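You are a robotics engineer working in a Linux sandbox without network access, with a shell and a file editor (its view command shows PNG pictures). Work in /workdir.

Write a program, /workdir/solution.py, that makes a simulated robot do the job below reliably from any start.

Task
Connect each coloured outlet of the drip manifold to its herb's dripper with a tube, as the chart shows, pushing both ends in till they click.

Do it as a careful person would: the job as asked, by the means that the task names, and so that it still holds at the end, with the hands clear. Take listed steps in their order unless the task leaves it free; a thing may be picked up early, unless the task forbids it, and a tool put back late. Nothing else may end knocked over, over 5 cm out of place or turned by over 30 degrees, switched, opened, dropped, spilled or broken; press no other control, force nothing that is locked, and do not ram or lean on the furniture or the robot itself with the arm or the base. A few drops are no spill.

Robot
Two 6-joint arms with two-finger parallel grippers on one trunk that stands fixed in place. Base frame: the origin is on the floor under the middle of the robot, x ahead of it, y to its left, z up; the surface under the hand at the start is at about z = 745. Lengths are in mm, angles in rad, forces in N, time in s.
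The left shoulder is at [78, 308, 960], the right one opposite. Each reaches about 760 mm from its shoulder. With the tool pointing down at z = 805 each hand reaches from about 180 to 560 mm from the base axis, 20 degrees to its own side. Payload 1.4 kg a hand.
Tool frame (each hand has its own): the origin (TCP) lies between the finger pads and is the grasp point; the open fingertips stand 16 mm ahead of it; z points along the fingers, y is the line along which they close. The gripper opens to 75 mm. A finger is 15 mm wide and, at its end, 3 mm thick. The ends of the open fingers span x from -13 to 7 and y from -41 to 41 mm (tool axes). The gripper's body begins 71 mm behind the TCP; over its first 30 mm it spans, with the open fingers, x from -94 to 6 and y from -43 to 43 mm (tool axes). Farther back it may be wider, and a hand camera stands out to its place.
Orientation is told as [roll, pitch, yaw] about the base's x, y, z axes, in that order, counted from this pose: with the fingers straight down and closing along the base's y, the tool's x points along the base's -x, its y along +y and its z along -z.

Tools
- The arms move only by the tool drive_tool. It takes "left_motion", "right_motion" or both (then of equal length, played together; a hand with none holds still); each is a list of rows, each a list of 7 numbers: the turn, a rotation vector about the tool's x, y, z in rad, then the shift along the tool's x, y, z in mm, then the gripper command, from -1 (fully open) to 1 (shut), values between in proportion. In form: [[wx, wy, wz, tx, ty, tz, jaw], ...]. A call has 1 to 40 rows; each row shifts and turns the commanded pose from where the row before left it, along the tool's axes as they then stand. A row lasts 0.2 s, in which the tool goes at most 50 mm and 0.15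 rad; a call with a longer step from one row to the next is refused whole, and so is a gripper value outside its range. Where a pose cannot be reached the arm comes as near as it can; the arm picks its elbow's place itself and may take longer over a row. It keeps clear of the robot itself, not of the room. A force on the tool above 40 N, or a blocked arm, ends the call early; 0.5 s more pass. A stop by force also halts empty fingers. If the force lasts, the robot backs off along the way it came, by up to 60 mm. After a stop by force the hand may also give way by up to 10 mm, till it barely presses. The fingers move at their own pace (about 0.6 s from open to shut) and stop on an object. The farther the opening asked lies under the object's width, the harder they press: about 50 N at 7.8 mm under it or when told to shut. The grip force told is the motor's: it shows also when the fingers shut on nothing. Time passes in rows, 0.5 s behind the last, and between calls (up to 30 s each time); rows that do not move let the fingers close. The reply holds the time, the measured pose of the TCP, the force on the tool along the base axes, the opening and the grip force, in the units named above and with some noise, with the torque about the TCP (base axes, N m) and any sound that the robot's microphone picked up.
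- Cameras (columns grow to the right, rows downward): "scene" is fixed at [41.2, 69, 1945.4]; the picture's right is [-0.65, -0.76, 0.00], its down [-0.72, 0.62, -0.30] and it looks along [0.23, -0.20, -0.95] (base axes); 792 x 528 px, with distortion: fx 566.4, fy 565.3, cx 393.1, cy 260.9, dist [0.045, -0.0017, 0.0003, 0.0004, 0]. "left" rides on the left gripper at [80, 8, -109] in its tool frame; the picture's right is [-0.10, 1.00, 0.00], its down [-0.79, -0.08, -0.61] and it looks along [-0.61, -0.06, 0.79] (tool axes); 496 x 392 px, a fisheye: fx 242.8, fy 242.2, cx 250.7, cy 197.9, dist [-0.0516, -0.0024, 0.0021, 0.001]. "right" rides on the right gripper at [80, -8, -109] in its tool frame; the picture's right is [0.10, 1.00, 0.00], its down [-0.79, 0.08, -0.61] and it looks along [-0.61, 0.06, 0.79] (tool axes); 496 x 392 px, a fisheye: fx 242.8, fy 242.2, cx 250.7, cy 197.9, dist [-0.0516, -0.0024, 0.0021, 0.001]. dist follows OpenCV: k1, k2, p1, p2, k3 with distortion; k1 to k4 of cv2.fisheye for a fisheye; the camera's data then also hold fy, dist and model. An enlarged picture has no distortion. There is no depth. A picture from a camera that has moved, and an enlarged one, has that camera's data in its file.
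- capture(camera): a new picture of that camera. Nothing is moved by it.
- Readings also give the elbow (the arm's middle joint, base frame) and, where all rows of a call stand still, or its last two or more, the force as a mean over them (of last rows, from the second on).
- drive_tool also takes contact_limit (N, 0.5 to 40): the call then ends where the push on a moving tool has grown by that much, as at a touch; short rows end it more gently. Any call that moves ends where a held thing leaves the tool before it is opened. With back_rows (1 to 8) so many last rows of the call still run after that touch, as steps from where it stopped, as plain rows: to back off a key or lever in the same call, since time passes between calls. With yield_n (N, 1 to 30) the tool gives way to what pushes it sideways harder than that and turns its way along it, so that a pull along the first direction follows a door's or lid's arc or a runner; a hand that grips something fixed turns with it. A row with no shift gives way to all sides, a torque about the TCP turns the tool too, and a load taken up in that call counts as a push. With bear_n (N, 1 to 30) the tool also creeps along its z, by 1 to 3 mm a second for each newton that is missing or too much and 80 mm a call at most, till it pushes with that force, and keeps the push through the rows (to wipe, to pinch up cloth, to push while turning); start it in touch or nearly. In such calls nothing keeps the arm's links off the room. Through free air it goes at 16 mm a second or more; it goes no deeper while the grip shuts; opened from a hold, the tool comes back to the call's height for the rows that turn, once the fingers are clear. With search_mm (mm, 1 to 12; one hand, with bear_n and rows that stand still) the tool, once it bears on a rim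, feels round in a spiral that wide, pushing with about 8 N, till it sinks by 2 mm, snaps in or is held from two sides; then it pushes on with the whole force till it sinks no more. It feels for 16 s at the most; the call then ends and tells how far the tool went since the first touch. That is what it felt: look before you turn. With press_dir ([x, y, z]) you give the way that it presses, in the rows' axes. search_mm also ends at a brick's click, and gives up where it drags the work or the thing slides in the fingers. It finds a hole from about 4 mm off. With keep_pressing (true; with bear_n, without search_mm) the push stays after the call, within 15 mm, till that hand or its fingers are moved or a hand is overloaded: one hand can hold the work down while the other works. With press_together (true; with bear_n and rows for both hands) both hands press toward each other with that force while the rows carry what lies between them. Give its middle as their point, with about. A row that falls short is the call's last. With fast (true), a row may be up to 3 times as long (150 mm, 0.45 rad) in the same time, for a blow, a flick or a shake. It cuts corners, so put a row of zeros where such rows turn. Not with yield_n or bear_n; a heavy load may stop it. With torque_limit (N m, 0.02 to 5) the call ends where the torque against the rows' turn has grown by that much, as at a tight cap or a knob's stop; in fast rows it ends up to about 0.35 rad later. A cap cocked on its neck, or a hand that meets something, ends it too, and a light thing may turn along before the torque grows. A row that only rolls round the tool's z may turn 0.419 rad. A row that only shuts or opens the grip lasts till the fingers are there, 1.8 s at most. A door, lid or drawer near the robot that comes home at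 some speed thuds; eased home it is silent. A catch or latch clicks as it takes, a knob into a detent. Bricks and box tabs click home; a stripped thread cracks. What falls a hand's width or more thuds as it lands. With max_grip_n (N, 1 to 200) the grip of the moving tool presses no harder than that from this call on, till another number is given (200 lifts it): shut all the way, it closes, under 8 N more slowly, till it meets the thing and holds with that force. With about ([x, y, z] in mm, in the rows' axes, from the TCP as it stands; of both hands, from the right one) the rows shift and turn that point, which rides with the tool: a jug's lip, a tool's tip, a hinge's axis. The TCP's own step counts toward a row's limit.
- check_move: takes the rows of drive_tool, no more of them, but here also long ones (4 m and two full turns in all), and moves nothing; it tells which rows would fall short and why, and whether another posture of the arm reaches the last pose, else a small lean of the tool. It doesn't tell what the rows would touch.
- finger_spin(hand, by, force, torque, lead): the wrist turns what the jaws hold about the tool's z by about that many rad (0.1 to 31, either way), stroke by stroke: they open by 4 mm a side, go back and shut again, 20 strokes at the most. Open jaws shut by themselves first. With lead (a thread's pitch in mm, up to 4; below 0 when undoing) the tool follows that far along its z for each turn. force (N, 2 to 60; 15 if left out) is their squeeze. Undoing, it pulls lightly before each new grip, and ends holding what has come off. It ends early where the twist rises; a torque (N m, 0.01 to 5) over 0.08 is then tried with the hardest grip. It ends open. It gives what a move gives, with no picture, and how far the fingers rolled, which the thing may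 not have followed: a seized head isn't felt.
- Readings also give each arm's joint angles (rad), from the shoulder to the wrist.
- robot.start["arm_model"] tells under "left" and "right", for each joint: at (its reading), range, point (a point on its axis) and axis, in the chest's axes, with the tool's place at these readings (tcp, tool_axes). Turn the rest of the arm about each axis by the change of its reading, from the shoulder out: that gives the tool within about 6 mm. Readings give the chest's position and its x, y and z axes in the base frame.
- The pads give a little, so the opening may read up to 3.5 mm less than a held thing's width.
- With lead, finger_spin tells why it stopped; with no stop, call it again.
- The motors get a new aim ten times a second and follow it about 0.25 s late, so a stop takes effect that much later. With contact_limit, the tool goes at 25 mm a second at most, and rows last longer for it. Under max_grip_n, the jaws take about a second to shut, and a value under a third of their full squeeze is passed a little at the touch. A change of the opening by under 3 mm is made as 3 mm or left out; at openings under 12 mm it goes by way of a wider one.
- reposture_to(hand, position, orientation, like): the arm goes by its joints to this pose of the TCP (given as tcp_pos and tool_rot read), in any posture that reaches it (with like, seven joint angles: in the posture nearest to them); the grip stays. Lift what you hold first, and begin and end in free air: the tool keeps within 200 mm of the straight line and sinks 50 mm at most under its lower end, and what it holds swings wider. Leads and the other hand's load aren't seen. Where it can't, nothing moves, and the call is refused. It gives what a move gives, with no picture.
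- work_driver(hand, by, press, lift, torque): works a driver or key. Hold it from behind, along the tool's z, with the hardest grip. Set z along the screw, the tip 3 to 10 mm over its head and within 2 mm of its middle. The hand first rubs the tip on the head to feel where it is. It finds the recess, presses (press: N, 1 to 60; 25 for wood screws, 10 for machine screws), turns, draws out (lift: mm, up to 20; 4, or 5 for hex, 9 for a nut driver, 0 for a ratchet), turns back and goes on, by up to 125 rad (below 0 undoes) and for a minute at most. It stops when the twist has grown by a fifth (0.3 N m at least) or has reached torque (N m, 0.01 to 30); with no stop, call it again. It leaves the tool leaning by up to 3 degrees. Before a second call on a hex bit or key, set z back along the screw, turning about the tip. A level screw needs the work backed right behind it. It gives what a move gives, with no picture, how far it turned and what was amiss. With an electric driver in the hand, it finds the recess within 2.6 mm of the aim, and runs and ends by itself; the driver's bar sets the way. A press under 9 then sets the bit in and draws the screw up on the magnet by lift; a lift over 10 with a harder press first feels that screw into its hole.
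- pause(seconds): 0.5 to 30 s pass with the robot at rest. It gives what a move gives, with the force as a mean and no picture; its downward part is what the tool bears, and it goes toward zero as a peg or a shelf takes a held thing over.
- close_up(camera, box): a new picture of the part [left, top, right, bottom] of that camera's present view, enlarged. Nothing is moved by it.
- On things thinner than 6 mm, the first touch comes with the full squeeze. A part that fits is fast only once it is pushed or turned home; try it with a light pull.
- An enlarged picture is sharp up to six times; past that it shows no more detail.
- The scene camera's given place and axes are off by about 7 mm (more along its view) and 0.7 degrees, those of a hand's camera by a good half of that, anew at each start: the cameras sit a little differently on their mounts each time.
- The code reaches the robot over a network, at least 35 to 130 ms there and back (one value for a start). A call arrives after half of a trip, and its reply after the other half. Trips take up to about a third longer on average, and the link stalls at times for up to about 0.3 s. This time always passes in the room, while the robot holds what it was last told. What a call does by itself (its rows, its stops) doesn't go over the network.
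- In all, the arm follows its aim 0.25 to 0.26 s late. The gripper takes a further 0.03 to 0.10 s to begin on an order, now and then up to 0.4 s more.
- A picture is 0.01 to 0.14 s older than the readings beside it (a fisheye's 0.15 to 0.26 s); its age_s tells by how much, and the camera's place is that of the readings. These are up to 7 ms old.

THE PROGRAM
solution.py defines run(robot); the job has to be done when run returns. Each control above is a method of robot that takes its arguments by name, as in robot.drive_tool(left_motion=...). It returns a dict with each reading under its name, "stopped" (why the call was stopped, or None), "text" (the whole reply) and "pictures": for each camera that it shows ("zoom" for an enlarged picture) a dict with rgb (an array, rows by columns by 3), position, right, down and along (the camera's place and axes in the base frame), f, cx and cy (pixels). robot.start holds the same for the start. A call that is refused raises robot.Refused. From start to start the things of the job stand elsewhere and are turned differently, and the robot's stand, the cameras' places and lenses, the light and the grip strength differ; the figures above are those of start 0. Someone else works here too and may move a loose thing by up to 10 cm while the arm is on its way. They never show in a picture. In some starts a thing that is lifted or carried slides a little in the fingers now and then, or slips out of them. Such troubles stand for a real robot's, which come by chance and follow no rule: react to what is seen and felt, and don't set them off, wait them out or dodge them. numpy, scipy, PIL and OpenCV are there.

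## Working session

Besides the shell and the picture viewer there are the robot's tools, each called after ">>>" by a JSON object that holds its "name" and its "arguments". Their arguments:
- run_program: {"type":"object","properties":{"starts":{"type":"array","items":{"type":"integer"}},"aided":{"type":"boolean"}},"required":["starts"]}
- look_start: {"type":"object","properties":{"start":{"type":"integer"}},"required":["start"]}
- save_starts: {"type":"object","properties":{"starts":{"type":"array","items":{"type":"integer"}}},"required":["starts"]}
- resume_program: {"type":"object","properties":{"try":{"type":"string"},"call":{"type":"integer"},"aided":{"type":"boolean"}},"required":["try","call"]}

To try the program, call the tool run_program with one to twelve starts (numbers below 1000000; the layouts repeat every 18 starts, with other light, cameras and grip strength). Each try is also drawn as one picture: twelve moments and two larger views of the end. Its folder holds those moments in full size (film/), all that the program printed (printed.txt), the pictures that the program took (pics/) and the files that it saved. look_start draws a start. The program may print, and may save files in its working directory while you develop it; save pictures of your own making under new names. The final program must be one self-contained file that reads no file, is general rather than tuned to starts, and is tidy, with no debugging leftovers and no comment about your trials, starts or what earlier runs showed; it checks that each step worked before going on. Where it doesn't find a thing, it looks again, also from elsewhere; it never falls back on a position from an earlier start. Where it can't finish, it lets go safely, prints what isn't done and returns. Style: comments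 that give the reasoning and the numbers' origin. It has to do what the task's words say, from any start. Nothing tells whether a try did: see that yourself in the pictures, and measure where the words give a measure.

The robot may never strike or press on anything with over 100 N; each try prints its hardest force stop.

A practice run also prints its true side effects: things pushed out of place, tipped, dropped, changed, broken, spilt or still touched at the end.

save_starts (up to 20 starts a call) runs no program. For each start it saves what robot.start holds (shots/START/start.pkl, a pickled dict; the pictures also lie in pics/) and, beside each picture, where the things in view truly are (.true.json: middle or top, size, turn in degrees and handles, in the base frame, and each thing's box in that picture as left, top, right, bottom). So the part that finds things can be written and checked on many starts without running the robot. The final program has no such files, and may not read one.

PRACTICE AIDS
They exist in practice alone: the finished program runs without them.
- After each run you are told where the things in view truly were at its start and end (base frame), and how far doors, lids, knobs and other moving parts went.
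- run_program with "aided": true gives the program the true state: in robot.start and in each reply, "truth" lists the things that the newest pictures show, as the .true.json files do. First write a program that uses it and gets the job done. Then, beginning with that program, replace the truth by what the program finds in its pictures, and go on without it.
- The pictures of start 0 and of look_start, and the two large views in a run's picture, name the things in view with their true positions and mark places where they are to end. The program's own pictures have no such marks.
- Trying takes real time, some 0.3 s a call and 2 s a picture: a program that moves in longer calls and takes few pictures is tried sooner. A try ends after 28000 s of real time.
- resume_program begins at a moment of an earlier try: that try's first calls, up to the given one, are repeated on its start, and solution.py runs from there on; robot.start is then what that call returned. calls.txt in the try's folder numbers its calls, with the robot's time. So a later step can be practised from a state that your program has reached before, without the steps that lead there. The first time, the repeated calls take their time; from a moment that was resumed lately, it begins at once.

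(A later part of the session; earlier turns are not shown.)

```bash
cd /workdir && cat src/i_steps.py
```

```text
# ---------------------------------------------------------------- the steps of the job

CLEAR_HEIGHT = TABLE + 250      # over the arches of plugged tubes
HANGING = 250.                  # so far a tube that is held by one end hangs down from the hand


class Steps:
    """Travelling, looking, taking and plugging."""

    def __init__(self, robot):
        self.robot, self.arms = robot, [Arm(robot, hand) for hand in HANDS]
        self.room, self.working, self.taken_from, self.held = None, None, None, None

    @property
    def rig(self):
        return self.room.calibration.rig()

    # ------------------------------------------------------------ travelling

    def above(self, arm, pose, height):
        """The pose lifted to about this height. As far as the arm needs it, the fingers tip outward, and failing that
        the pose stays lower or comes nearer."""
        q, out = arm.joints_for(pose), unit((pose(WRIST) - arm.kin.base) * [1, 1, 0])
        least = 0.06 if q is None else np.clip(arm.kin.margin(q) - 0.01, 0.02, 0.06)
        options = itertools.product(np.arange(0, 73, 6) * DEG, range(0, 181, 30), (0, 30, 60, 100, -30))
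        for tip, lower, nearer in sorted(options, key=lambda o: o[0] / (65 * DEG) + o[1] / 30 + abs(o[2]) / 28):
            high = Pose([*(pose.t - nearer * out)[:2], max(height - lower, pose.t[2])], rot(cross(out, UP) * tip) @ pose.R)
            if arm.margin(high) > least and self.room.posture_cost(arm, arm.joints_for(high), 30.) < 1.5:
                return high
        return pose

    def travel(self, arm, goal, height=CLEAR_HEIGHT):
        """Up, over and down to the goal. The other arm is parked first."""
        if self.working not in (None, arm):
            self.park(self.working)
        self.working = arm
        near = norm((goal.t - arm.pose.t)[:2]) < 60 and norm(rotvec(goal.R.T @ arm.pose.R)) < 0.8
        arm.move(*([] if near else [self.above(arm, arm.pose, height), self.above(arm, goal, height)]), goal)

    def park(self, arm):
        arm.move(self.above(arm, arm.pose, CLEAR_HEIGHT), Pose(*arm.kin.pose(PARKED)))
        self.working = None

    def viewpoint(self, arm, target, distance, yaw):
        """A pose near this yaw from which the camera sees the target beside the fingers, or None."""
        best = (np.inf, None)
        for turn, lean in itertools.product(np.arange(-100, 101, 20) * DEG, np.arange(-20, 41, 10) * DEG):
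            cost = (turn / (60 * DEG)) ** 2 + ((lean + 10 * DEG) / (35 * DEG)) ** 2
            if cost < best[0]:
                R = tool_axes(yaw + turn, lean)
                pose = Pose(target - R @ (arm.mount.t + distance * unit([-0.2, 0, 1])), R)
                best = min(best, (cost + self.room.cost(arm, pose, 50.), pose), key=lambda option: option[0])
        return best[1]

    # ------------------------------------------------------------ taking a connector

    def connectors_in(self, arm, view, wanted):
        """The connectors in this picture that are not plugged in; wanted tests a rough position beforehand."""
        plugs, fits = [placed(self.rig(SOCKETS[i]), -UP) for i in self.room.filled], []
        for spot in teal_spots(view):
            at_spot = lambda c: norm(view.project(middle_of(c)) - spot) < 7 * view.pixels_per_mm(c.t)
            if any(map(at_spot, plugs + distinct(view, fits))):
                continue
            connector, merit = connector_on_table(view, spot)
            if wanted(connector.t) and merit > 0.15:
                zoom = arm.look_closely(middle_of(connector), 45)
                new = [(c, merit) for c, merit in fits_in(zoom, arm.hides()) if merit > 0.45 and zoom.shows(c([TIP, TAIL])).all()]
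                fits += [(lowered(view, c) if is_clear(self.room, c) else c, merit) for c, merit in new]
                note('zoom', zoom, conns=distinct(zoom, new))  #dbg
        return distinct(view, fits, plugs)

    def see_resting(self, arm, connector):
        """A close look at a connector that should still be about where it was."""
        view = arm.look_closely(connector([TIP, TAIL]), 22)
        change = lambda c: norm(c.t - connector.t) / 100 + angle_between(c.z, connector.z) / 3
        found, merit = max(fits_in(view, arm.hides(), [connector]), key=lambda fit: fit[1] - change(fit[0]))
        note('rest', view, conn=found, tool=arm.pose, w=arm.width); print(f'  rest q {merit:.2f} tilt {tilt_of(found) / DEG:.0f} az {azimuth_of(found.z) / DEG:.0f}', self.rig.inverse()(found([0, 0, -10])), self.robot.near(found.t))  #dbg
        if merit < 0.3 or norm(found.t - connector.t) > 35:
            raise Trouble('the connector is not where it was seen')
        return found

    def see_held(self, arm, guesses, top=None):
        """The connector in the hand, in tool axes, and the picture that shows it, with a socket's top if given."""
        points = (arm.pose @ guesses[0])([TIP, TAIL])
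        view = arm.look_closely(points if top is None else np.vstack([points, top, top - UP * 14]), 9)
        # A socket's hole looks just like the tip, so the tip counts only while it is seen well beside that.
        with_tip = top is None or angle_between(points[0] - view.position, top - view.position) > 3.5 * DEG
        held, quality = refine_held(view, arm.pose, guesses, arm.hides(), with_tip)
        if quality < 0.6:
            guesses = guesses + search_held(view, arm.pose, arm.hides())
            held, quality = refine_held(view, arm.pose, guesses, arm.hides(), with_tip)
        c = arm.pose @ held; print(f'  held slant {slant_of(held) / DEG:.1f} lat {held.z[1] / DEG:.1f} face', held.t, f'over {overhang_of(held):.1f} q {quality:.2f} tilt {tilt_of(c) / DEG:.1f} w {arm.width}', self.robot.near(c.t))  #dbg
        if top is None or quality < 0.3: note('held', view, conn=c, tool=arm.pose, w=arm.width)  #dbg
        if arm.width < 9 or quality < 0.3:
            raise Trouble('the connector is not in the hand')
        self.held = held
        return held, view

    def take(self, arm, connector, choose=best_grasp):
        """Picks up a connector that was seen a moment ago, and returns how it is held."""
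        grasp = None
        for height in (60., 22.):
            grasp = choose(self.room, arm, connector)[1] or grasp
            if grasp is None:
                raise Trouble('the connector cannot be reached')
            print('  grasp', np.array(grasp[:3]) / DEG, grasp[3])  #dbg
            arm.jaw = jaw_for(grasp[3])
            self.travel(arm, self.above(arm, grasp_pose(connector, *grasp), connector.t[2] + height))
            connector = self.see_resting(arm, connector)
        for lift in (14, 6, 6):      # the hand may nudge the tube as it comes down, so it looks once more
            pose = grasp_pose(connector, *grasp)
            arm.settle(raised(pose, lift), 1.5)
            arm.move(raised(pose, -1), speed=8, free=False)
            connector = self.see_resting(arm, connector)
            miss = grasp_pose(connector, *grasp)(PINCH) - arm.pose(PINCH)
            print(f'  miss {miss @ connector.z:.1f}', miss @ pose.R, arm.force)  #dbg
            if abs(miss @ connector.z) < 2.5 and norm(miss) < 4.5:
                break
        if norm(miss) > 7:
            self.room.blocked.append(pose)
            raise Trouble('the hand does not get down to the connector')
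        self.taken_from = connector, grasp[0]
        seen = arm.pose.inverse() @ connector
        self.held = held_as(slant_of(seen), overhang_of(seen))
        arm.grip(JAW_SHUT, max_grip_n=200)
        if arm.width > HELD_WIDTH + 2:
            self.room.blocked.append(pose)
            arm.grip(jaw_for(grasp[3]))
            raise Trouble('the fingers hold more than the connector')
        arm.move(self.above(arm, pose, pose.t[2] + 35), speed=15)
        return self.see_held(arm, [self.held] + [held_as(slant_of(seen) + d * DEG, overhang_of(seen)) for d in (10, -10)])[0]

    def lower_toward(self, arm, goal, azimuth, reach):
        """Carries a loose tube to the goal so that it trails from there toward the azimuth.

        The hanging end is set down up to reach mm away, a bit too far, and drawn in: that leaves the tube straight.
        """
        R = goal.R @ rot(EY * max(0., lean_of(goal.R) - 20 * DEG))
        slant = slant_of(self.held)      # at a small slant the palm turns the tube aside
        leaving = -held_as(np.copysign(max(abs(slant), 55 * DEG), slant)).z
        for out in np.arange(reach, 180, -20):
            spot = far = Pose([*(goal.t + out * heading(azimuth))[:2], TABLE], R)
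            for _ in range(3):
                hanging_out = np.interp(abs(slant) / DEG, [30, 75], [100, 150]) * unit(far.R @ leaving * [1, 1, 0])
                far = self.above(arm, Pose(spot.t - hanging_out, R), TABLE + HANGING + 20)
            if self.rig.inverse()(spot.t)[0] > -70 and norm((far.t + hanging_out - spot.t)[:2]) < 10:
                break
        way = self.rig.inverse()(np.linspace(arm.pose.t, far.t, 12))
        height = TABLE + HANGING + (230 if chord_distance(way, self.room.joined).min() < 110 else 90)
        say(f'  lower out {out:.0f} height {height - TABLE:.0f} far', self.rig.inverse()(far.t))  #dbg
        arm.move(self.above(arm, arm.pose, height), self.above(arm, far, height), speed=30)
        arm.move(far, speed=15)
        self.robot.pause(seconds=1.)      # the tube stops swinging
        halfway = Pose(goal.t + 0.4 * (far.t - goal.t) * [1, 1, 0], R)
        arm.move(self.above(arm, halfway, goal.t[2] + 65), raised(goal, 15), goal, speed=20)

    def put_down(self, arm, others):
        """Lays the loose tube that the hand holds on a free part of the table."""
        pose, azimuth = best_bed(self.room, arm, self.arms, self.held, others)
        if pose is None:
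            raise Trouble('there is no place to put the tube')
        self.lower_toward(arm, pose, azimuth, 340)
        self.let_go(arm)

    def let_go(self, arm):
        arm.grip(jaw_for(26))
        arm.move(self.above(arm, arm.pose, arm.pose.t[2] + 60), speed=15)

    # ------------------------------------------------------------ plugging

    def see_both(self, arm, socket, top, guesses):
        """The held connector and the socket's top from one picture, so that the camera's errors cancel."""
        held, view = self.see_held(arm, guesses, top)
        guess, best = Pose(self.rig.t + top - self.rig(SOCKETS[socket]), self.rig.R), (0.35, top)
        for doubt in (1.5, 4.):
            reaches = np.array([1.7 * doubt, doubt, 1.2, 0.8, 0.5]) * view.pixels_per_mm(top)
            rig, quality, _ = fit_edges([view], rig_outline([socket], arm.hides()), guess, top,
                                        spread([doubt, doubt, doubt / 2], 0.2), reaches)
            best = max(best, (quality, rig(SOCKETS[socket])), key=lambda fit: fit[0])
            if quality > 0.65:
                break
        quality, top = best; note('both', view, conn=arm.pose @ held, rig=Pose(self.rig.t + top - self.rig(SOCKETS[socket]), self.rig.R), tool=arm.pose, w=arm.width); print(f'     socket q {quality:.2f}', top - self.rig(SOCKETS[socket]), 'tip', tool_axes(azimuth_of(-arm.pose.R[:, 0])).T @ ((arm.pose @ held)(TIP) - top) * [-1, 1, -1])  #dbg
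        return held, best[1]

    def pivot(self, arm, socket, top, yaw, lean, slant, held):
        """Turns the connector between the pads to this slant.

        With a light grip, the spigot's tip is held against the socket's side while the hand swings over it.
        """
        ahead, R, lever = heading(yaw), tool_axes(yaw, lean), overhang_of(held) + SPIGOT_LENGTH
        rest = top + ahead * (SOCKET_SIZES[socket][0] + 1.5) - UP * 5.5
        at_tilt = lambda tilt: Pose(rest + lever * (np.sin(tilt) * ahead + np.cos(tilt) * UP) - R @ PINCH, R)
        first, last = slant_of(held) - lean, max(slant - lean - 8 * DEG, -18 * DEG)      # it springs back by about 8
        start = Pose(rest + 4 * ahead - R @ held(TIP), R)
        arm.settle(raised(start, 12), 2., speed=15)
        arm.move(start, speed=8)
        arm.grip(JAW_SHUT, max_grip_n=3)
        push = 3.
        for share in (0.5, 1., 1., 1.):
            pose = at_tilt(first + share * (last - first))
            arm.move(pose, speed=6, force=-push * ahead, at=PINCH)
            short = (arm.pose(PINCH) - pose(PINCH)) @ ahead
            print(f'  pivot push {push:.1f} short {short:.1f} dz {(arm.pose(PINCH) - pose(PINCH))[2]:.1f} give {arm.give(ahead, PINCH):.1f}', arm.force, self.robot.grip)  #dbg
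            if share == 1 and short < 2:
                break
            push = float(np.clip(push + short / arm.give(ahead, PINCH), 0, 9))
        reached = lean + np.arcsin(np.clip((arm.pose(PINCH) - rest) @ ahead / lever, -1, 1))
        arm.grip(JAW_SHUT, max_grip_n=200)
        arm.move(Pose(arm.pose.t + 3 * ahead, R), Pose(arm.pose.t + 3 * ahead + 14 * UP, R), speed=10, free=False)
        guesses = [held_as(reached + d * DEG, overhang_of(held)) for d in (8, 0, 20)]
        return self.see_both(arm, socket, top, guesses + [held])

    def straighten(self, arm, socket, top, yaw, slant, held):
        """Pivots till the connector is held near enough to the planned slant."""
        for _ in range(3):
            worse = push_cost(self.room, arm, socket, yaw, slant_of(held)) - push_cost(self.room, arm, socket, yaw, slant)
            lean = best_lean(self.room, arm, socket, yaw, slant_of(held))[1]
            if lean is None or slant_of(held) < slant + (15 if worse < 1 else 5) * DEG:
                break
            held, top = self.pivot(arm, socket, top, yaw, lean, slant, held)
        return held, top

    def sight_tip(self, arm, socket, top, held):
        """Like see_both, and also the line of sight. Along that a picture tells little, so the distances stay."""
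        seen, seen_top = self.see_both(arm, socket, top, [held])
        ray = unit(top - self.room.calibration.camera(arm, arm.q).t)
        own_ray = arm.pose.R.T @ ray
        self.held = Pose(seen.t - own_ray * ((seen(TAIL / 3) - held(TAIL / 3)) @ own_ray), seen.R)
        return self.held, seen_top - ray * ((seen_top - top) @ ray), ray

    def enter(self, arm, socket, top, yaw, held):
        """Sets the spigot into the hole with a light push; where it meets the rim instead, it aims anew."""
        arm.move(plug_pose(top, yaw, held, 7.), speed=15)
        held, top = self.see_both(arm, socket, top, [held])
        for _ in range(5):
            arm.settle(plug_pose(top, yaw, held, 3.), 1.2, speed=10)
            arm.move(plug_pose(top, yaw, held, -3.), speed=4, force=-UP * 6., at=held(TIP))
            for stirred in (False, True):
                held, top, ray = self.sight_tip(arm, socket, top, held)
                tip = (arm.pose @ held)(TIP)
                miss, aside = tip - (top - ENTRY_DEPTH * UP), unit(cross(UP, ray))
                print(f'  entry side {miss @ aside:.1f} up {miss @ cross(ray, aside):.1f} along {miss @ ray:.1f} theta {angle_between(ray, -UP) / DEG:.0f}', self.robot.near(tip))  #dbg
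                # A tip on the rim short of the hole looks like one in it, but stirring would have moved it.
                if abs(miss @ aside) < 0.8 and abs(miss @ cross(ray, aside)) < 1.3 and (stirred or miss @ ray > -3):
                    return held, top + ray * (miss @ ray)
                touching = top + ray * (tip - top)[2] / ray[2]      # the top, given that the tip rests on it
                if stirred or norm(touching - tip) > 8:
                    break
                # Friction holds the tip on the hole's edge unless the push leans toward the hole.
                leans = azimuth_of(touching - tip) + np.array([0, 60, 120, 180, 240, 300, 0]) * DEG
                arm.stir(plug_pose(touching, yaw, held, -2.), [2.5 * heading(a) - 4 * UP for a in leans] + [-7 * UP], held(TIP))
            on_top = norm(touching - tip) < 8 and norm(touching - top) < 8
            top = touching if on_top else top
            arm.move(raised(arm.pose, 5 if on_top else 15), speed=10, free=False)
        raise Trouble('the spigot does not find the hole')

    def press(self, arm, yaw, held, clicks):
        """Pushes straight down, harder step by step, till one more click has been heard."""
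        for force in (15., 22., 29., MOST_PUSH):
            if arm.clicks == clicks:
                arm.move(plug_pose((arm.pose @ held)(TIP), yaw, held, 0.), speed=10, force=-UP * force, at=held(TIP))
                print('  press', force, arm.force, self.robot.near(arm.pose.t))  #dbg
        return arm.clicks > clicks

    def plug(self, arm, socket, yaw, slant):
        """From a little above the socket to the click, and then the hand lets go and backs off."""
        view = arm.look()
        rig = arm.sight_rig(view) or self.rig
        note('rig', view, rig=rig)  #dbg
        held, top = self.see_both(arm, socket, rig(SOCKETS[socket]), [self.held])
        for _ in range(3):
            held, top = self.straighten(arm, socket, top, yaw, slant, held)
            if not 10 < overhang_of(held) < 24:      # the fingertips would meet the socket, or hold only the taper
                raise Trouble('the connector has slid in the fingers')
            clicks = arm.clicks
            held, top = self.enter(arm, socket, top, yaw, held)
            entered = arm.pose
            clicked = self.press(arm, yaw, held, clicks)
            eased = Pose([*entered.t[:2], max(arm.pose.t[2], plug_pose(top, yaw, held).t[2])], entered.R)
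            arm.move(eased, speed=12, force=-UP * 1., at=held(TIP))
            if clicked:
                self.see_both(arm, socket, top, [held]); say(f'  plugged {socket} n={self.robot.n}')  #dbg
                self.room.filled.add(socket)
                return self.let_go(arm)
            arm.move(raised(arm.pose, 16), speed=8, free=False)
            held, top = self.see_both(arm, socket, top, [held])
        raise Trouble('the connector does not click')

    def over_socket(self, arm, socket, yaws):
        """The yaw and slant to plug at, and the pose in which the hand waits beside the socket's top."""
        _, yaw, slant = best_plugging(self.room, arm, socket, slant_of(self.held), yaws)
        if yaw is None:
            raise Trouble('the socket cannot be reached')
        R = tool_axes(yaw, best_lean(self.room, arm, socket, yaw, slant_of(self.held))[1])
        return yaw, slant, Pose(self.rig(SOCKETS[socket]) + 18 * heading(yaw) + 14 * UP - R @ self.held(TIP), R)

    def lay(self, arm, socket, azimuth):
        """Carries a loose tube to the socket and lets its hanging end down toward the azimuth."""
        yaw, slant, goal = self.over_socket(arm, socket, starting_yaws(azimuth))
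        say(f'  lay az {azimuth / DEG:.0f} yaw {yaw / DEG:.0f} slant {slant / DEG:.0f}')  #dbg
        self.lower_toward(arm, goal, azimuth, 300)
        self.robot.film()  #dbg
        return yaw, slant

    def swing(self, arm, first, goal):
        """Carries the free end of a tube that is plugged in at first to the goal, over the arches.

        The higher the hand goes, the nearer it has to stay to the plug, or the tube would pull on that.
        """
        anchor = self.rig(SOCKETS[first] + UP * BODY_LENGTH)

        def aloft(pose, within, height):
            out = (pose.t - anchor) * [1, 1, 0]
            nearer = Pose(pose.t - unit(out) * max(0., norm(out) - within), pose.R)
            return self.above(arm, nearer if arm.margin(nearer) > 0.02 else pose, anchor[2] + height)

        way = self.rig.inverse()(np.linspace(arm.pose.t, goal.t, 12))
        within, height = (115, 170) if chord_distance(way, self.room.joined).min() < 30 else (150, 120)
        arm.move(aloft(arm.pose, within, height), aloft(goal, within, height), aloft(goal, 185, 85), goal, speed=25)

    def bring(self, arm, first, socket):
        """Carries the free end of a plugged tube over to its other socket.

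        An arch may have sagged over that socket, so the hand comes in from the far side and sweeps it back.
        """
        yaw, slant, goal = self.over_socket(arm, socket, finishing_yaws(self.room, first, socket))
        spare = max(255 - tube_needed(self.room, first, socket, yaw), 0)

        def cost(pose):
            clear = chord_distance(self.rig.inverse()(pose.t), self.room.joined)[0]
            return self.room.cost(arm, pose, HELD_WIDTH) + max(110 - clear, 0) / 25 + norm(pose.t - goal.t) / 150

        sides = [Pose(goal.t + min(45, spare) * heading(a) + 10 * UP, goal.R) for a in np.arange(0, 360, 45) * DEG]
        side = min([goal] + sides, key=cost)
        say(f'  bring yaw {wrap(yaw) / DEG:.0f} slant {slant / DEG:.0f} need {tube_needed(self.room, first, socket, yaw):.0f}', side.t - goal.t)  #dbg
        self.swing(arm, first, side)
        arm.move(goal, speed=15)
        self.robot.film()  #dbg
        return yaw, slant

    def put_back(self, arm, first):
        """Lays the free end of a plugged tube down where it was taken, tilted as it was, so that it stays there."""
        connector, roll = self.taken_from
        slants = [slant_of(self.held) + more * DEG for more in range(0, 90, 10)]
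        poses = [raised(grasp_pose(connector, roll, 0., slant, HELD_WIDTH), 5 + 0.2 * (slant - slants[0]) / DEG) for slant in slants]
        self.swing(arm, first, next((pose for pose in poses if self.room.cost(arm, pose, 26.) < 4), raised(poses[-1], 20)))

    def unplug(self, arm, socket, toward):
        """Pulls the connector out of this socket, from which its tube leads toward an azimuth. Returns how it is held."""
        self.room.filled.discard(socket)
        _, yaw, slant = best_plugging(self.room, arm, socket, PUSH_SLANT, starting_yaws(toward))
        self.room.filled.add(socket)
        if yaw is None:
            raise Trouble('the socket cannot be reached')
        held, connector = held_as(slant), placed(self.rig(SOCKETS[socket]), -UP)
        arm.jaw = jaw_for(40)
        for height in (45, 15, 0):
            pose = plug_pose(connector.t, yaw, held)
            self.travel(arm, raised(pose, height))
            connector = self.see_resting(arm, connector)
        arm.settle(plug_pose(connector.t, yaw, held), 1.5, speed=8)
        arm.grip(JAW_SHUT, max_grip_n=200)
        self.taken_from, self.held = None, held
        self.room.filled.discard(socket)
        pose = arm.pose
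        for force in (10., 18., 26., 34.):
            arm.move(raised(pose, 4), speed=10, force=UP * force, at=held(TIP))
            if arm.pose.t[2] > pose.t[2] + 0.3 * force + 8:
                break
        arm.move(raised(pose, 35), speed=15, free=False)
        return self.see_held(arm, [held])[0]
```

```bash
cd /workdir && cat src/k_job.py src/h_plan.py
```

```text
# ---------------------------------------------------------------- the job

class Job(Steps):
    """Finds the rig, reads the chart and connects one tube after the other."""

    def __init__(self, robot):
        super().__init__(robot)
        self.loose, self.plans, self.laid, self.failed = [], {}, {}, []

    # ------------------------------------------------------------ getting to know the table

    def survey(self):
        """Finds the rig from above, then lets each hand see it in several postures to calibrate its arm."""
        for arm in self.arms:
            arm.drive(arm.path_through([PARKED], 45))
        scene = View(self.robot.capture(camera='scene')['pictures']['scene'])
        rig, clarity = search_rig(scene)
        print('rig', rig.t, clarity); self.robot.box = scene.box_around(rig([50, 0, 80]), 400)  #dbg
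        self.room = Room(Calibration(rig))
        for arm in self.arms:
            arm.calibration = self.room.calibration
        for arm, side in zip(self.arms, (1, -1)):
            for y, x, z, yaw, lean in ((110, 60, 205, 0, 5), (170, 20, 130, -100, 10), (-60, 70, 175, 50, 30),
                                       (150, 0, 120, 0, -25), (100, 20, 140, 80, 20)):
                poses = (Pose(self.rig([x, side * (y + out), z]), tool_axes(side * yaw * DEG, lean * DEG))
                         for out in np.arange(0, 400, 25))
                pose = next((pose for pose in poses if self.room.cost(arm, pose, 75.) < 0.5), None)
                if pose:
                    self.travel(arm, pose, TABLE + 200)
                    view = arm.look()
                    r = arm.sight_rig(view)
                    note('survey', view, rig=r)  #dbg
            self.look_for_loose([(-10, side * 335, 0)])

    def look_at(self, target, yaw, distance=260., arm=None):
        """A picture of this place, with the calibration refreshed by it, and the arm that took it."""
        likeliest = self.arms[int(target[1] < 0)] if arm is None else arm
        for arm in sorted(self.arms, key=lambda other: other is not likeliest):
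            pose = self.viewpoint(arm, target, distance, yaw)
            if pose:
                arm.jaw = JAW_OPEN
                self.travel(arm, pose)
                view = arm.look()
                r = arm.sight_rig(view)
                note('zone', view, rig=r)  #dbg
                return arm, view
        raise Trouble('there is no pose to look from')

    def look_for_loose(self, places):
        """Adds the loose tubes' connectors that are seen from these places (x, y in the rig's frame, yaw in degrees)."""
        within_reach = lambda point: any(norm((point - arm.kin.base)[:2]) < 520 for arm in self.arms)
        for x, y, yaw in places:
            target = self.rig([x, y, 0])
            own = self.arms[int(y < 0)] if abs(y) > 300 else None
            arm, view = self.look_at(target, yaw * DEG, arm=own)
            for connector in self.connectors_in(arm, view, lambda p: within_reach(p) and norm(p - target) < 230):
                if all(norm(middle_of(connector) - middle_of(other)) > 13 for other in self.loose):
                    self.loose.append(connector)
        print('loose', [(*self.rig.inverse()(c.t).round().astype(int).tolist(), round(azimuth_of(-c.z) / DEG)) for c in self.loose])  #dbg

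    # ------------------------------------------------------------ the first end

    def plan(self, pairs):
        """How each arm would lay each tube, given those before it."""
        room = Room(self.room.calibration)
        room.filled, room.joined = set(self.room.filled), list(self.room.joined)
        for pair in pairs:
            self.plans[pair] = best_laying(room, self.arms, pair, self.failed, self.loose)
            room.filled |= set(pair)
            room.joined.append(pair)

    def choose_tube(self, pairs):
        """The arm and the loose connector for the first of these pairs, so that the later ones get theirs too.

        Also tells whether that connector has to be moved to a better place first.
        """
        direct = np.array([[best_grasp(self.room, arm, c)[0] for c in self.loose] for arm in self.arms])
        taking = np.minimum(direct, 8.)
        laying = np.array([[self.plans[pair][arm][0] for pair in pairs] for arm in self.arms])
        apart = np.array([[norm(self.rig(SOCKETS[pair[0]]) - c.t) for c in self.loose] for pair in pairs])
        costs = np.minimum(laying[:, :, None] + taking[:, None, :] + apart / 300, 50.)
        chosen = dict(zip(*linear_sum_assignment(costs.min(0) - 50. * (np.arange(len(pairs)) == 0)[:, None])))
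        if 0 not in chosen or costs[:, 0, chosen[0]].min() >= 50:
            raise Trouble('no loose tube is within reach')
        which = costs[:, 0, chosen[0]].argmin()
        return self.arms[which], self.loose.pop(chosen[0]), direct[which, chosen[0]] == np.inf

    def move_tube(self, connector):
        """Takes a connector that lies badly in any way, and puts its tube down in a better place."""
        arm = min(self.arms, key=lambda arm: any_grasp(self.room, arm, connector)[0])
        say('MOVE', arm.hand, self.robot.n)  #dbg
        self.take(arm, connector, any_grasp)
        self.put_down(arm, self.loose)

    def start_tube(self, pairs):
        """Plugs a loose tube in at one socket of the first pair."""
        for _ in range(3):
            arm, connector, lies_badly = self.choose_tube(pairs)
            if not lies_badly:
                break
            self.move_tube(connector)
            self.loose = []
            self.look_for_loose(BESIDE)
        _, first, azimuth = self.plans[pairs[0]][arm]
        say('TUBE', pairs[0], arm.hand, first, round(azimuth / DEG), self.robot.n, self.robot.t)  #dbg
        self.take(arm, connector)
        self.lay_and_plug(arm, first, azimuth)

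    def lay_and_plug(self, arm, first, azimuth):
        self.laid[first] = azimuth
        self.plug_somehow(arm, first, lambda: self.lay(arm, first, azimuth))

    def plug_somehow(self, arm, socket, approach):
        """Approaches and plugs. While the connector still sits well in the hand, a failure is met with another yaw."""
        for tries_left in (2, 1, 0):
            yaw, slant = approach()
            try:
                return self.plug(arm, socket, yaw, slant)
            except Trouble as trouble:
                say('  AGAIN', trouble, self.robot.n); self.robot.film()  #dbg
                if not tries_left or arm.jaw != JAW_SHUT or socket in self.room.filled:
                    raise
            self.room.blocked.append(plug_pose(self.rig(SOCKETS[socket]), yaw, held_as(slant)))
            arm.grip(JAW_SHUT, max_grip_n=200)
            arm.move(self.above(arm, arm.pose, arm.pose.t[2] + 40), speed=10, free=False)
            if not 11 < overhang_of(self.see_held(arm, [self.held])[0]) < 23:
                raise Trouble('the connector has slid in the fingers')

    # ------------------------------------------------------------ the second end

    def find_free_end(self, first, arm):
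        """The other connector of the tube that is plugged in at first. The tube leads from its tail to the socket."""
        anchor = self.rig(SOCKETS[first])

        def is_new(c):
            """Within the tube's length of the plug, and none of the loose tubes' connectors."""
            return norm(c([0, 0, -60]) - anchor) < 240 and np.abs(self.rig.inverse()(c.t)[1]) < 250 + 200 * (c.z[2] < -0.2) \
                and not lay_there_before(c)

        def lay_there_before(c):
            return any(norm(middle_of(c) - middle_of(other)) < 14 and c.z @ other.z > 0.8 for other in self.loose)

        def unlike(c):
            out = (middle_of(c) - anchor) * [1, 1, 0]
            askew = norm(cross(unit(out), c.z * [1, 1, 0])) + 2 * max(0., -unit(out) @ c.z)
            return max(0., norm(out) - 270) / 25 + max(0., 170 - norm(out)) / 120 + 1.5 * askew + 0.3 * (c.z[2] > -0.2) \
                + 2 * lay_there_before(c)

        seen = []
        for turn, reach in ((0, 1), (0, 0.5), (60, 0.9), (-60, 0.9), (120, 0.9), (-120, 0.9), (180, 0.9)):
            azimuth = self.laid[first] + turn * DEG
            target = anchor + reach * SPAN[first >= COUNT] * heading(azimuth)
            try:
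                arm, view = self.look_at(np.array([*target[:2], TABLE]), azimuth + np.pi, arm=arm)
            except Trouble:
                continue
            seen += self.connectors_in(arm, view, lambda point: norm((point - anchor)[:2]) < 350)
            print('  candidates', [(round(float(unlike(c)), 1), *self.rig.inverse()(c.t).round().astype(int).tolist()) for c in seen])  #dbg
            if min(map(unlike, seen), default=1) < 1:
                return min(seen, key=unlike)
        return min(filter(is_new, seen), key=unlike, default=None)

    def finish_tube(self, first, second, lay_anew):
        """Takes the free end of the tube that is plugged in at first, and plugs it in at second."""
        finishing = {arm: best_finishing(self.room, arm, first, second)[0] for arm in self.arms}
        cost = lambda arm, c: best_grasp(self.room, arm, c)[0] + finishing[arm]
        expected = landing(self.room, first, self.laid[first])
        connector = self.find_free_end(first, min(self.arms, key=lambda arm: cost(arm, expected)))
        if connector:
            arm = min(self.arms, key=lambda arm: cost(arm, connector))
            d = connector.t - self.rig(SOCKETS[first]); say(' E2', arm.hand, self.robot.n, 'landed', round(norm(d[:2])), round(azimuth_of(d) / DEG), round(tilt_of(connector) / DEG), round(azimuth_of(connector.z) / DEG), 'cost', cost(arm, connector))  #dbg
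        if connector is None or lay_anew or cost(arm, connector) == np.inf:
            toward = azimuth_of(connector.t - self.rig(SOCKETS[first])) if connector else self.laid[first]
            return self.lay_again(first, second, toward)
        self.take(arm, connector)
        self.plug_somehow(arm, second, lambda: self.bring(arm, first, second))
        self.robot.film()  #dbg

    def lay_again(self, first, second, toward):
        """Where the free end cannot be had, the tube is pulled out again and laid another way."""
        self.failed.append((first, self.laid[first]))
        room = Room(self.room.calibration)
        room.filled, room.joined = self.room.filled - {first}, self.room.joined
        plans = best_laying(room, self.arms, (first, second), self.failed)
        arm = min(self.arms, key=lambda arm: plans[arm][0] + best_plugging(room, arm, first, PUSH_SLANT, starting_yaws(toward))[0])
        if plans[arm][0] == np.inf:
            raise Trouble('the tube cannot be laid in another way')
        say('RELAY', arm.hand, plans[arm], self.robot.n)  #dbg
        self.unplug(arm, first, toward)
        self.lay_and_plug(arm, *plans[arm][1:])

    # ------------------------------------------------------------ all of it

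    def recover(self, pair):
        """After a step that failed: whatever the hand still holds is put down, and the hand goes up.

        A loose tube is let go on the table only: dropped, it might end on the floor.
        """
        arm, plugged = self.working, self.room.filled & set(pair)
        for _ in range(4 if arm else 0):
            try:
                if arm.jaw == JAW_SHUT and arm.width > 3 and len(plugged) < 2:
                    arm.grip(JAW_SHUT, max_grip_n=200)
                    arm.move(self.above(arm, arm.pose, arm.pose.t[2] + 30), speed=10, free=False)
                    if not plugged:
                        return self.put_down(arm, self.loose)
                    if self.taken_from:
                        self.put_back(arm, *plugged)
                return self.let_go(arm)
            except Trouble as trouble:
                say('  recover:', trouble)  #dbg
                self.taken_from = None

    def connect(self, pairs):
        """Connects the first of these pairs; tells whether that worked."""
        pair, setbacks = pairs[0], 0
        for _ in range(12):
            plugged = self.room.filled & set(pair)
            try:
                if len(plugged) == 2:
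                    self.room.joined.append(pair)
                    return True
                if plugged:
                    self.finish_tube(*plugged, *(set(pair) - plugged), lay_anew=setbacks >= 3)
                else:
                    if setbacks or not self.loose:
                        self.loose = []
                        self.look_for_loose(BESIDE)
                        if setbacks > 1 or len(self.loose) < len(pairs):
                            self.look_for_loose(ELSEWHERE)
                        self.plan(pairs[:1])
                    self.start_tube(pairs)
                setbacks = 0
            except Trouble as trouble:
                say('TROUBLE', trouble, self.robot.n); self.robot.film(); self.robot.trouble()  #dbg
                setbacks += 1
                self.recover(pair)
        return False

    def connect_all(self, pairs):
        pairs = sorted(pairs, key=lambda pair: abs(SOCKETS[pair[1], 1]) + 0.1 * abs(SOCKETS[pair[0], 1]))
        self.plan(pairs)
        while pairs:
            if not self.connect(pairs): return  #dbg
            pairs.pop(0)


BESIDE = [(-10, 335, 0), (-10, -335, 0)]
ELSEWHERE = [(20, -110, 0), (20, 110, 0), (150, 400, 0), (150, -400, 0)]


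# ---------------------------------------------------------------- choosing grasps and yaws

GRASP_SLANT = 68 * DEG      # with less, the palm meets the table or the tube's arch
PUSH_SLANT = 20 * DEG       # the push then points nearly at the wrist, and the camera stays high
MOST_PUSH = 36.             # covers the 25 N that the tightest fit takes, with joint friction; the arm stops at 40 N
HELD_WIDTH = 13.
ENTRY_DEPTH = 4.            # so far a spigot slides into its hole before the seal holds it back
# A tube that is plugged in at one end arches over and comes down about this far away, its free connector leaning
# so far from the vertical (outlet, dripper).
SPAN, LANDING_TILT = (245., 225.), (52 * DEG, 40 * DEG)


def grasp_pose(connector, roll, twist, slant, opening):
    """The tool pose that takes the connector with this slant.

    The hand may be rolled about the connector's axis, and twisted about its own: closing turns the connector into line.
    """
    R = rot(connector.z * roll) @ tool_axes(azimuth_of(-connector.z), slant - tilt_of(connector)) @ rot(UP * twist)
    pose = Pose(connector([0, 0, -OVERHANG]) - R @ PINCH, R)
    lowest = pose(hand_shape(opening)[0])[:, 2].min()
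    return Pose(pose.t + UP * max(0., TABLE - lowest), R)


def cheapest_grasp(room, arm, connector, options):
    """Of options (cost, grasp), the one of the least cost with the room's added; a grasp is as grasp_pose takes it."""
    best = (np.inf, None)
    for cost, grasp in sorted(options):
        if cost >= best[0]:
            break
        pose = grasp_pose(connector, *grasp)
        lifted_by = pose(PINCH)[2] - connector([0, 0, -OVERHANG])[2]
        cost += tightness(-lifted_by, -8, -3.5) * 3
        if cost < best[0]:
            cost += room.cost(arm, pose, grasp[3])
        if cost < best[0]:
            cost += 0.3 * room.posture_cost(arm, arm.joints_for(raised(pose, 45)), grasp[3])
        if cost < best[0]:
            best = cost, grasp
    return best


def awkwardness(tilt, roll, twist, opening):
    """A roll lifts one finger off a connector that lies flat; a twisted hand needs a wider opening."""
    return (roll * np.sin(tilt) ** 3 / (22 * DEG)) ** 2 + (roll / (80 * DEG)) ** 2 + (twist / (20 * DEG)) ** 2 \
        + (0.3 + abs(twist) / (15 * DEG)) * (opening < 30)


def best_grasp(room, arm, connector, coarse=False):
    """The least cost at which this arm can take the connector for plugging, and the grasp for that."""
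    tilt = tilt_of(connector)
    rolls = np.arange(-60, 61, 30 if coarse else 15) * DEG
    twists = [0.] if coarse else np.array([0, -14, 14, -28, 28]) * DEG
    slants = [s for s in np.arange(28, 93, 8) * DEG if -30 * DEG < s - tilt < 40 * DEG]
    options = [(awkwardness(tilt, roll, twist, opening) + ((slant - GRASP_SLANT) / (25 * DEG)) ** 2,
                (roll, twist, slant, opening))
               for roll, twist, slant, opening in itertools.product(rolls, twists, slants, (34., 23.))]
    best = cheapest_grasp(room, arm, connector, [option for option in options if option[0] < 4])
    return best if best[0] < 4.5 else (np.inf, None)


def any_grasp(room, arm, connector):
    """Like best_grasp, but just for moving the connector to a better place: at any slant and either way round."""
    tilt = tilt_of(connector)
    options = [(awkwardness(tilt, roll, twist, opening) + (lean / (40 * DEG)) ** 2 + back / 6,
                (roll, twist + back, tilt + lean, opening))
               for roll, twist, back, lean, opening in itertools.product(
                   np.arange(-45, 46, 15) * DEG, np.array([0, -20, 20, -35, 35]) * DEG, (0, np.pi),
                   np.arange(-48, 49, 12) * DEG, (34., 23.))]
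    return cheapest_grasp(room, arm, connector, [option for option in options if option[0] < 7])


def flat_at(point, azimuth):
    """A connector lying on the table with its tube toward the azimuth."""
    return placed([point[0], point[1], TABLE + BODY_RADIUS], -heading(azimuth))


def best_bed(room, arm, arms, held, others):
    """Where to put down a loose tube so that it can be taken well: the tool pose to let go in, and the tube's azimuth."""
    rig, best = room.calibration.rig(), (np.inf, None, None)
    for x, y, side, azimuth in itertools.product((-60, -10), (320, 370, 420), (-1, 1), np.arange(-90, 91, 15) * DEG):
        bed = flat_at(rig([x, side * y, 0]), azimuth)
        tube = rig.inverse()(bed(np.outer(np.arange(0, -301, -30), UP)))
        cost = (azimuth / (60 * DEG)) ** 2 + norm(bed.t - arm.pose.t) / 400 + sum(norm(c.t - bed.t) < 45 for c in others) \
            + tightness(rig_distance(tube, room.filled).min(), -30, 20) + max(0., np.abs(tube[:, 1]).max() - 480) / 50
        for lean in np.array([-10, 10, 30]) * DEG:
            R = tool_axes(azimuth + np.pi * (slant_of(held) < 0), lean)
            lowest = min((R @ held(TIP))[2], (R @ held(TAIL))[2], (R @ held.t)[2] - BODY_RADIUS, (R @ PINCH)[2] - 10)
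            pose = Pose([*(bed.t - R @ held.t)[:2], TABLE + 4 - lowest], R)
            total = cost + (room.cost(arm, pose, 30.) if cost < best[0] else 0)
            if total < best[0]:
                total += min(best_grasp(room, other, bed, coarse=True)[0] for other in arms)
            if total < best[0]:
                best = total, pose, azimuth
    return best[1:]


def plug_pose(top, yaw, held, height=-SPIGOT_LENGTH):
    """The tool pose that holds the connector upright with its tip this high over a socket's top."""
    R = tool_axes(yaw, slant_of(held))
    R = turn_onto(R @ held.z, -UP) @ R
    return Pose(top + UP * height - R @ held(TIP), R)


def push_cost(room, arm, socket, yaw, slant):
    """The cost of pushing a connector home at this yaw and slant."""
    held = held_as(slant)
    pose = plug_pose(room.calibration.rig()(SOCKETS[socket]), yaw, held)
    cost = room.cost(arm, pose, 26., socket)
    if cost < np.inf:
        q = arm.joints_for(pose)
        cost += 0.5 * room.posture_cost(arm, q + arm.bracing(q, -UP * MOST_PUSH, held(TIP)), HELD_WIDTH)
    return cost


def best_lean(room, arm, socket, yaw, slant):
    """The least cost of pivoting a connector of this slant at the socket, and the hand's lean for that.

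    The spigot should start at most 40 degrees off the vertical, or it may jam against the socket's side.
    """
    top, best = room.calibration.rig()(SOCKETS[socket]), (np.inf, None)
    liked = float(np.clip(slant - 40 * DEG, PUSH_SLANT, 45 * DEG))
    for change in np.array([0, 6, -6, 12, -12, 18]) * DEG:
        cost, R = (change / (12 * DEG)) ** 2, tool_axes(yaw, liked + change)
        for ahead, height in ((34, 22), (8, 30)):      # where the pads are as the swing begins and ends
            if cost < best[0]:
                pose = Pose(top + ahead * heading(yaw) + height * UP - R @ PINCH, R)
                cost += 0.3 * room.cost(arm, pose, HELD_WIDTH, socket)
        if cost < best[0]:
            best = cost, liked + change
    return best


def tube_needed(room, first, socket, yaw):
    """How much tube it takes from the plug at first to a hand that begins to pivot at the socket.

    The tube leaves the fingers about 70 mm from the socket on the palm's side, and bends with a radius of about 18 mm.
    """
    back = room.calibration.rig().R @ (SOCKETS[first] - SOCKETS[socket])
    ahead, aside = back @ heading(yaw) - 70, abs(back @ heading(yaw + np.pi / 2)) - 18
    return 30 + np.hypot(np.hypot(ahead, aside), back[2]) + 18 * np.arctan2(max(aside, 0), ahead)


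def best_plugging(room, arm, socket, slant, yaws):
    """The least cost of plugging a connector held at this slant, with the yaw and the slant to do it at.

    yaws lists the yaws to choose from, each behind its own cost.
    """
    best = (np.inf, None, None)
    options = [(cost + (change / (14 * DEG)) ** 2, yaw, PUSH_SLANT + change)
               for cost, yaw in yaws for change in np.array([0, 12, -12]) * DEG]
    for cost, yaw, pushed_at in sorted(options):
        if cost >= best[0]:
            break
        cost += push_cost(room, arm, socket, yaw, pushed_at)
        if cost < best[0]:      # pivoting often ends some degrees short
            cost += 0.3 * min(push_cost(room, arm, socket, yaw, pushed_at + 10 * DEG), 3.)
        if cost < best[0]:
            cost += best_lean(room, arm, socket, yaw, slant)[0]
        if cost < best[0]:
            best = cost, yaw, pushed_at
    return best


def starting_yaws(azimuth):
    """The tube leaves the hand on the palm's side, so the yaw should lie near the azimuth in which it is laid."""
    return [((turn / (25 * DEG)) ** 2, azimuth + turn) for turn in np.arange(-40, 41, 10) * DEG]


def finishing_yaws(room, first, socket):
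    """With the palm turned from the first socket, the tube has to go round the hand; from 265 mm on it is taut."""
    back = azimuth_of(room.calibration.rig().R @ (SOCKETS[first] - SOCKETS[socket]))
    return [(0.3 * (turn / (80 * DEG)) ** 2 + 2 * tightness(-tube_needed(room, first, socket, back + turn), -262, -205),
             back + turn) for turn in np.arange(-150, 151, 10) * DEG]


def landing(room, socket, azimuth):
    """How the free connector comes to rest when the tube is laid from this socket toward the azimuth."""
    tilt = LANDING_TILT[socket >= COUNT]
    axis = np.sin(tilt) * heading(azimuth) - np.cos(tilt) * UP
    face = room.calibration.rig()(SOCKETS[socket]) + SPAN[socket >= COUNT] * heading(azimuth)
    return placed([face[0], face[1], TABLE + resting_height(axis)], axis)


def is_clear(room, connector, by=0.):
    points = room.calibration.rig().inverse()(connector([TIP, TAIL / 2, TAIL * 1.4]))
    return rig_distance(points, room.filled).min() > by


def lands_freely(room, connector):
    """On bare table between the planter's back and the table's edge, which lies 110 mm or more before the manifold."""
    return -95 < room.calibration.rig().inverse()(connector(TIP))[0] < 228 and is_clear(room, connector, 12)


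def best_finishing(room, arm, first, second):
    """best_plugging for the second end of a tube that is plugged in at first."""
    return best_plugging(room, arm, second, GRASP_SLANT, finishing_yaws(room, first, second))


def laying_cost(room, first, azimuth, others):
    """The hand comes in along the tube's line. That has to lead away from the arches, or the hand drags one along.

    Nor should the free end come down beside one of the other connectors.
    """
    line = SOCKETS[first] + np.outer(np.arange(0, 250, 30), room.calibration.rig().R.T @ heading(azimuth))
    clear = chord_distance(line, room.joined)
    apart = min((norm(middle_of(c) - middle_of(landing(room, first, azimuth))) for c in others), default=np.inf)
    return (max(min(clear[0], 75) + 15 - clear[1:].min(), 0) / 15) ** 2 + 0.5 * tightness(apart, 0, 50)


def best_laying(room, arms, pair, failed=(), others=()):
    """For each arm that may start the tube: the least cost, the socket to fill first and where to lay the tube.

    failed lists the sockets and azimuths that have been tried in vain.
    """
    best = {arm: (np.inf, None, None) for arm in arms}
    for first, second in (pair, pair[::-1]):
        finish = {arm: best_finishing(room, arm, first, second)[0] for arm in arms}
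        azimuths = np.arange(-180, 180, 5) * DEG
        retake = np.full(len(azimuths), 9.)
        for i, azimuth in enumerate(azimuths):
            free_end = landing(room, first, azimuth)
            if lands_freely(room, free_end):
                for arm in [arm for arm in arms if finish[arm] < np.inf]:
                    cost = best_grasp(room, arm, free_end, coarse=True)[0] + finish[arm]
                    retake[i] = min(retake[i], cost + laying_cost(room, first, azimuth, others))
        # The tube comes down some degrees off where it is aimed, so the neighbouring azimuths count too.
        shares = (0.04, 0.12, 0.21, 0.26, 0.21, 0.12, 0.04)      # a spread of 7 degrees
        likely = sum(share * np.roll(retake, k - 3) for k, share in enumerate(shares))
        for socket, azimuth in failed:
            likely += (socket == first) * (0.7 + 1.5 * (np.abs(wrap(azimuths - azimuth)) < 12 * DEG))
        for i, arm in itertools.product(sorted(np.flatnonzero(retake < 9), key=likely.__getitem__), arms):
            if likely[i] < best[arm][0]:
                cost = likely[i] + best_plugging(room, arm, first, GRASP_SLANT, starting_yaws(azimuths[i]))[0]
                if cost < best[arm][0]:
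                    best[arm] = cost, first, azimuths[i]
    return best
```

>>> {"name": "run_program", "arguments": {"starts": [2,0], "aided": true}}

```text
start 2: the program ran to its end; ended at 993 s after 712 calls; force stops 0; side effects: none; picture: runs/030_start2/film.png
truly, at the start (base frame, mm): drip tube middle [507.0, 332.0, 749.0]; tube connector middle [347.0, 324.0, 752.0], turned -87.0 degrees; tube connector middle [666.0, 340.0, 752.0], turned -87.0 degrees; drip tube middle [506.0, -320.0, 749.0]; tube connector middle [348.0, -294.0, 752.0], turned -99.0 degrees; tube connector middle [664.0, -346.0, 752.0], turned -99.0 degrees; drip tube middle [422.0, 289.0, 749.0]; tube connector middle [262.0, 300.0, 752.0], turned -94.0 degrees; tube connector middle [582.0, 278.0, 752.0], turned -94.0 degrees; drip tube middle [431.0, -286.0, 749.0]; tube connector middle [272.0, -272.0, 752.0], turned -95.0 degrees; tube connector middle [591.0, -299.0, 752.0], turned -95.0 degrees; drip tube middle [433.0, 386.0, 749.0]; tube connector middle [273.0, 392.0, 752.0], turned -93.0 degrees; tube connector middle [593.0, 378.0, 752.0], turned -93.0 degrees; drip tube middle [470.0, -396.0, 749.0]
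truly, at the end (base frame, mm): drip tube middle [375.0, 179.0, 902.0]; tube connector middle [435.0, 222.0, 855.0], turned 0.0 degrees; tube connector middle [330.0, 112.0, 807.0], turned 138.0 degrees; drip tube middle [395.0, -152.0, 901.0]; tube connector middle [436.0, -222.0, 855.0], turned 173.0 degrees; tube connector middle [330.0, -112.0, 807.0], turned 94.0 degrees; drip tube middle [375.0, -22.0, 911.0]; tube connector middle [330.0, -56.0, 807.0], turned -174.0 degrees; tube connector middle [435.0, 0.0, 855.0], turned -128.0 degrees; drip tube middle [380.0, 28.0, 911.0]; tube connector middle [330.0, 0.0, 807.0], turned 12.0 degrees; tube connector middle [435.0, 74.0, 855.0], turned -36.0 degrees; drip tube middle [361.0, -29.0, 886.0]; tube connector middle [435.0, -74.0, 855.0], turned 165.0 degrees; tube connector middle [330.0, 56.0, 807.0], turned 5.0 degrees; drip tube middle [372.0, -156.0, 914.0]
TUBE (4, 10) left 4 -95 35 70.0
  lay az -95 yaw -95 slant 20
  lower out 300 height 340 far [   9.1 -244.   269.1]
  plugged 4 n=73
 E2 right 80 landed 232 -91 52 -92 cost 0.30299168668396426
  bring yaw 129 slant 20 need 187 [0. 0. 0.]
  plugged 10 n=119
TUBE (3, 9) right 3 105 122 197.7
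  lay az 105 yaw 95 slant 20
  lower out 280 height 480 far [-54.  150.1 268.9]
  plugged 3 n=160
 E2 left 167 landed 263 105 59 107 cost 0.14235310400394913
  bring yaw -114 slant 20 need 124 [ 0. 45. 10.]
  plugged 9 n=203
TUBE (2, 11) left 11 -110 206 317.0
  lay az -110 yaw -110 slant 20
  lower out 280 height 480 far [ 135.4 -346.3  268.6]
  plugged 11 n=244
 E2 right 251 landed 234 -111 47 -96 cost 0.8725936442082056
  bring yaw -40 slant 20 need 139 [-31.8  31.8  10. ]
  plugged 2 n=297
TUBE (0, 8) left 0 80 300 451.8
  lay az 80 yaw 70 slant 20
  lower out 300 height 340 far [ 11.9 346.3 268.1]
  plugged 0 n=338
 E2 left 344 landed 255 75 52 79 cost 0.5288535757860223
  bring yaw -120 slant 20 need 166 [ 0. 45. 10.]
  plugged 8 n=380
TUBE (6, 12) right 6 -80 383 561.6
  lay az -80 yaw -70 slant 20
  lower out 300 height 340 far [   7.5 -351.3  268.1]
  plugged 6 n=419
 E2 right 425 landed 254 -74 54 -82 cost 0.39030240804417826
  bring yaw 122 slant 20 need 166 [  0. -45.  10.]
  plugged 12 n=469
TUBE (1, 7) left 7 90 472 674.8
  lay az 90 yaw 90 slant 20
  lower out 300 height 340 far [107.5 397.2 268. ]
  AGAIN the connector is not in the hand 513
  lay az 90 yaw 80 slant 8
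  lower out 300 height 480 far [ 92.1 439.8 268. ]
  plugged 7 n=550
 E2 left 556 landed 244 91 49 93 cost 0.4464623688468389
  bring yaw -13 slant 20 need 181 [0. 0. 0.]
  AGAIN the arm fell short 590
  bring yaw 57 slant 20 need 125 [-45.   0.  10.]
  plugged 1 n=610
TUBE (5, 13) right 13 -85 613 862.6
  lay az -85 yaw -85 slant 20
  lower out 300 height 340 far [ 122.9 -403.2  268. ]
  plugged 13 n=650
 E2 right 656 landed 219 -88 32 -86 cost 0.47867543916664623
  bring yaw 15 slant 20 need 181 [0. 0. 0.]
  plugged 5 n=707

start 0: the program ran to its end; ended at 532 s after 353 calls; force stops 0; side effects: none; picture: runs/030_start0/film.png
truly, at the start (base frame, mm): drip tube middle [465.0, 140.0, 749.0]; tube connector middle [311.0, 96.0, 752.0], turned -74.0 degrees; tube connector middle [619.0, 182.0, 752.0], turned -75.0 degrees; drip tube middle [449.0, -487.0, 749.0]; tube connector middle [289.0, -492.0, 752.0], turned -88.0 degrees; tube connector middle [609.0, -481.0, 752.0], turned -88.0 degrees; drip tube middle [371.0, 148.0, 749.0]; tube connector middle [212.0, 133.0, 752.0], turned -85.0 degrees; tube connector middle [528.0, 179.0, 752.0], turned -77.0 degrees; drip tube middle [449.0, -537.0, 749.0]; tube connector middle [290.0, -554.0, 752.0], turned -84.0 degrees; tube connector middle [609.0, -520.0, 752.0], turned -84.0 degrees; drip tube middle [478.0, 215.0, 749.0]; tube connector middle [318.0, 202.0, 752.0], turned -85.0 degrees; tube connector middle [637.0, 227.0, 752.0], turned -85.0 degrees; drip tube middle [446.0, -629.0, 749.0]
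truly, at the end (base frame, mm): drip tube middle [465.0, 140.0, 749.0]; tube connector middle [310.0, 97.0, 752.0], turned -74.0 degrees; tube connector middle [619.0, 183.0, 752.0], turned -75.0 degrees; drip tube middle [342.0, -203.0, 892.0]; tube connector middle [281.0, -256.0, 807.0], turned -173.0 degrees; tube connector middle [385.0, -200.0, 855.0], turned -144.0 degrees; drip tube middle [241.0, -99.0, 825.0]; tube connector middle [280.0, -201.0, 807.0], turned 34.0 degrees; tube connector middle [204.0, 35.0, 756.0], turned 12.0 degrees; drip tube middle [449.0, -537.0, 749.0]; tube connector middle [290.0, -554.0, 752.0], turned -84.0 degrees; tube connector middle [609.0, -520.0, 752.0], turned -84.0 degrees; drip tube middle [398.0, 189.0, 753.0]; tube connector middle [303.0, 165.0, 752.0], turned 25.0 degrees; tube connector middle [551.0, 152.0, 755.0], turned -85.0 degrees; drip tube middle [446.0, -629.0, 749.0]
TUBE (4, 10) left 4 -100 35 71.1
  lay az -100 yaw -100 slant 32
  lower out 300 height 340 far [ -36.5 -229.   269.5]
  AGAIN a pose is out of reach 62
  lay az -100 yaw -70 slant 32
  lower out 280 height 340 far [ -86.6 -238.6  269.5]
  AGAIN a pose is out of reach 73
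  lay az -100 yaw -100 slant 32
  lower out 280 height 340 far [ -35.7 -235.7  269.6]
  AGAIN a pose is out of reach 84
TROUBLE a pose is out of reach 85
  lower out 340 height 340 far [241.1 350.6 269.6]
TUBE (4, 10) right 4 -95 106 190.9
  lay az -95 yaw -75 slant 8
  lower out 300 height 340 far [ -64.3 -231.6  269.6]
  plugged 4 n=149
 E2 right 155 landed 264 -90 59 -93 cost 0.8798052414159192
  bring yaw -80 slant 20 need 173 [0. 0. 0.]
  AGAIN a pose is out of reach 180
  bring yaw 120 slant 20 need 201 [0. 0. 0.]
  plugged 10 n=208
TUBE (3, 9) right 9 145 211 325.8
  lay az 145 yaw 125 slant 20
  lower out 200 height 340 far [ 18.2  99.1 269.6]
  AGAIN the connector is not in the hand 228
  lay az 145 yaw 135 slant 8
  lower out 200 height 480 far [ 35.6 116.  269.6]
  plugged 9 n=256
 E2 right 264 landed 228 136 40 143 cost 3.600712746474164
TROUBLE the connector is not where it was seen 268
 E2 right 277 landed 235 136 46 141 cost 3.0054138241619617
TROUBLE the connector is not where it was seen 281
 E2 right 290 landed 235 136 46 141 cost 2.8368661396807537
TROUBLE the connector is not where it was seen 292
 E2 right 301 landed 235 136 46 140 cost 2.9851327970945762
RELAY right (np.float64(5.852618862381166), 3, np.float64(1.8325957145940461)) 301
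  lay az 105 yaw 105 slant 20
  lower out 280 height 480 far [-43.3 189.2 269.6]
  plugged 3 n=336
 E2 left 343 landed 259 109 61 103 cost 1.0765431073881064
TROUBLE the arm fell short 344
 E2 left 351 landed 259 109 61 102 cost 1.0568157009839734
TROUBLE the arm fell short 352
```

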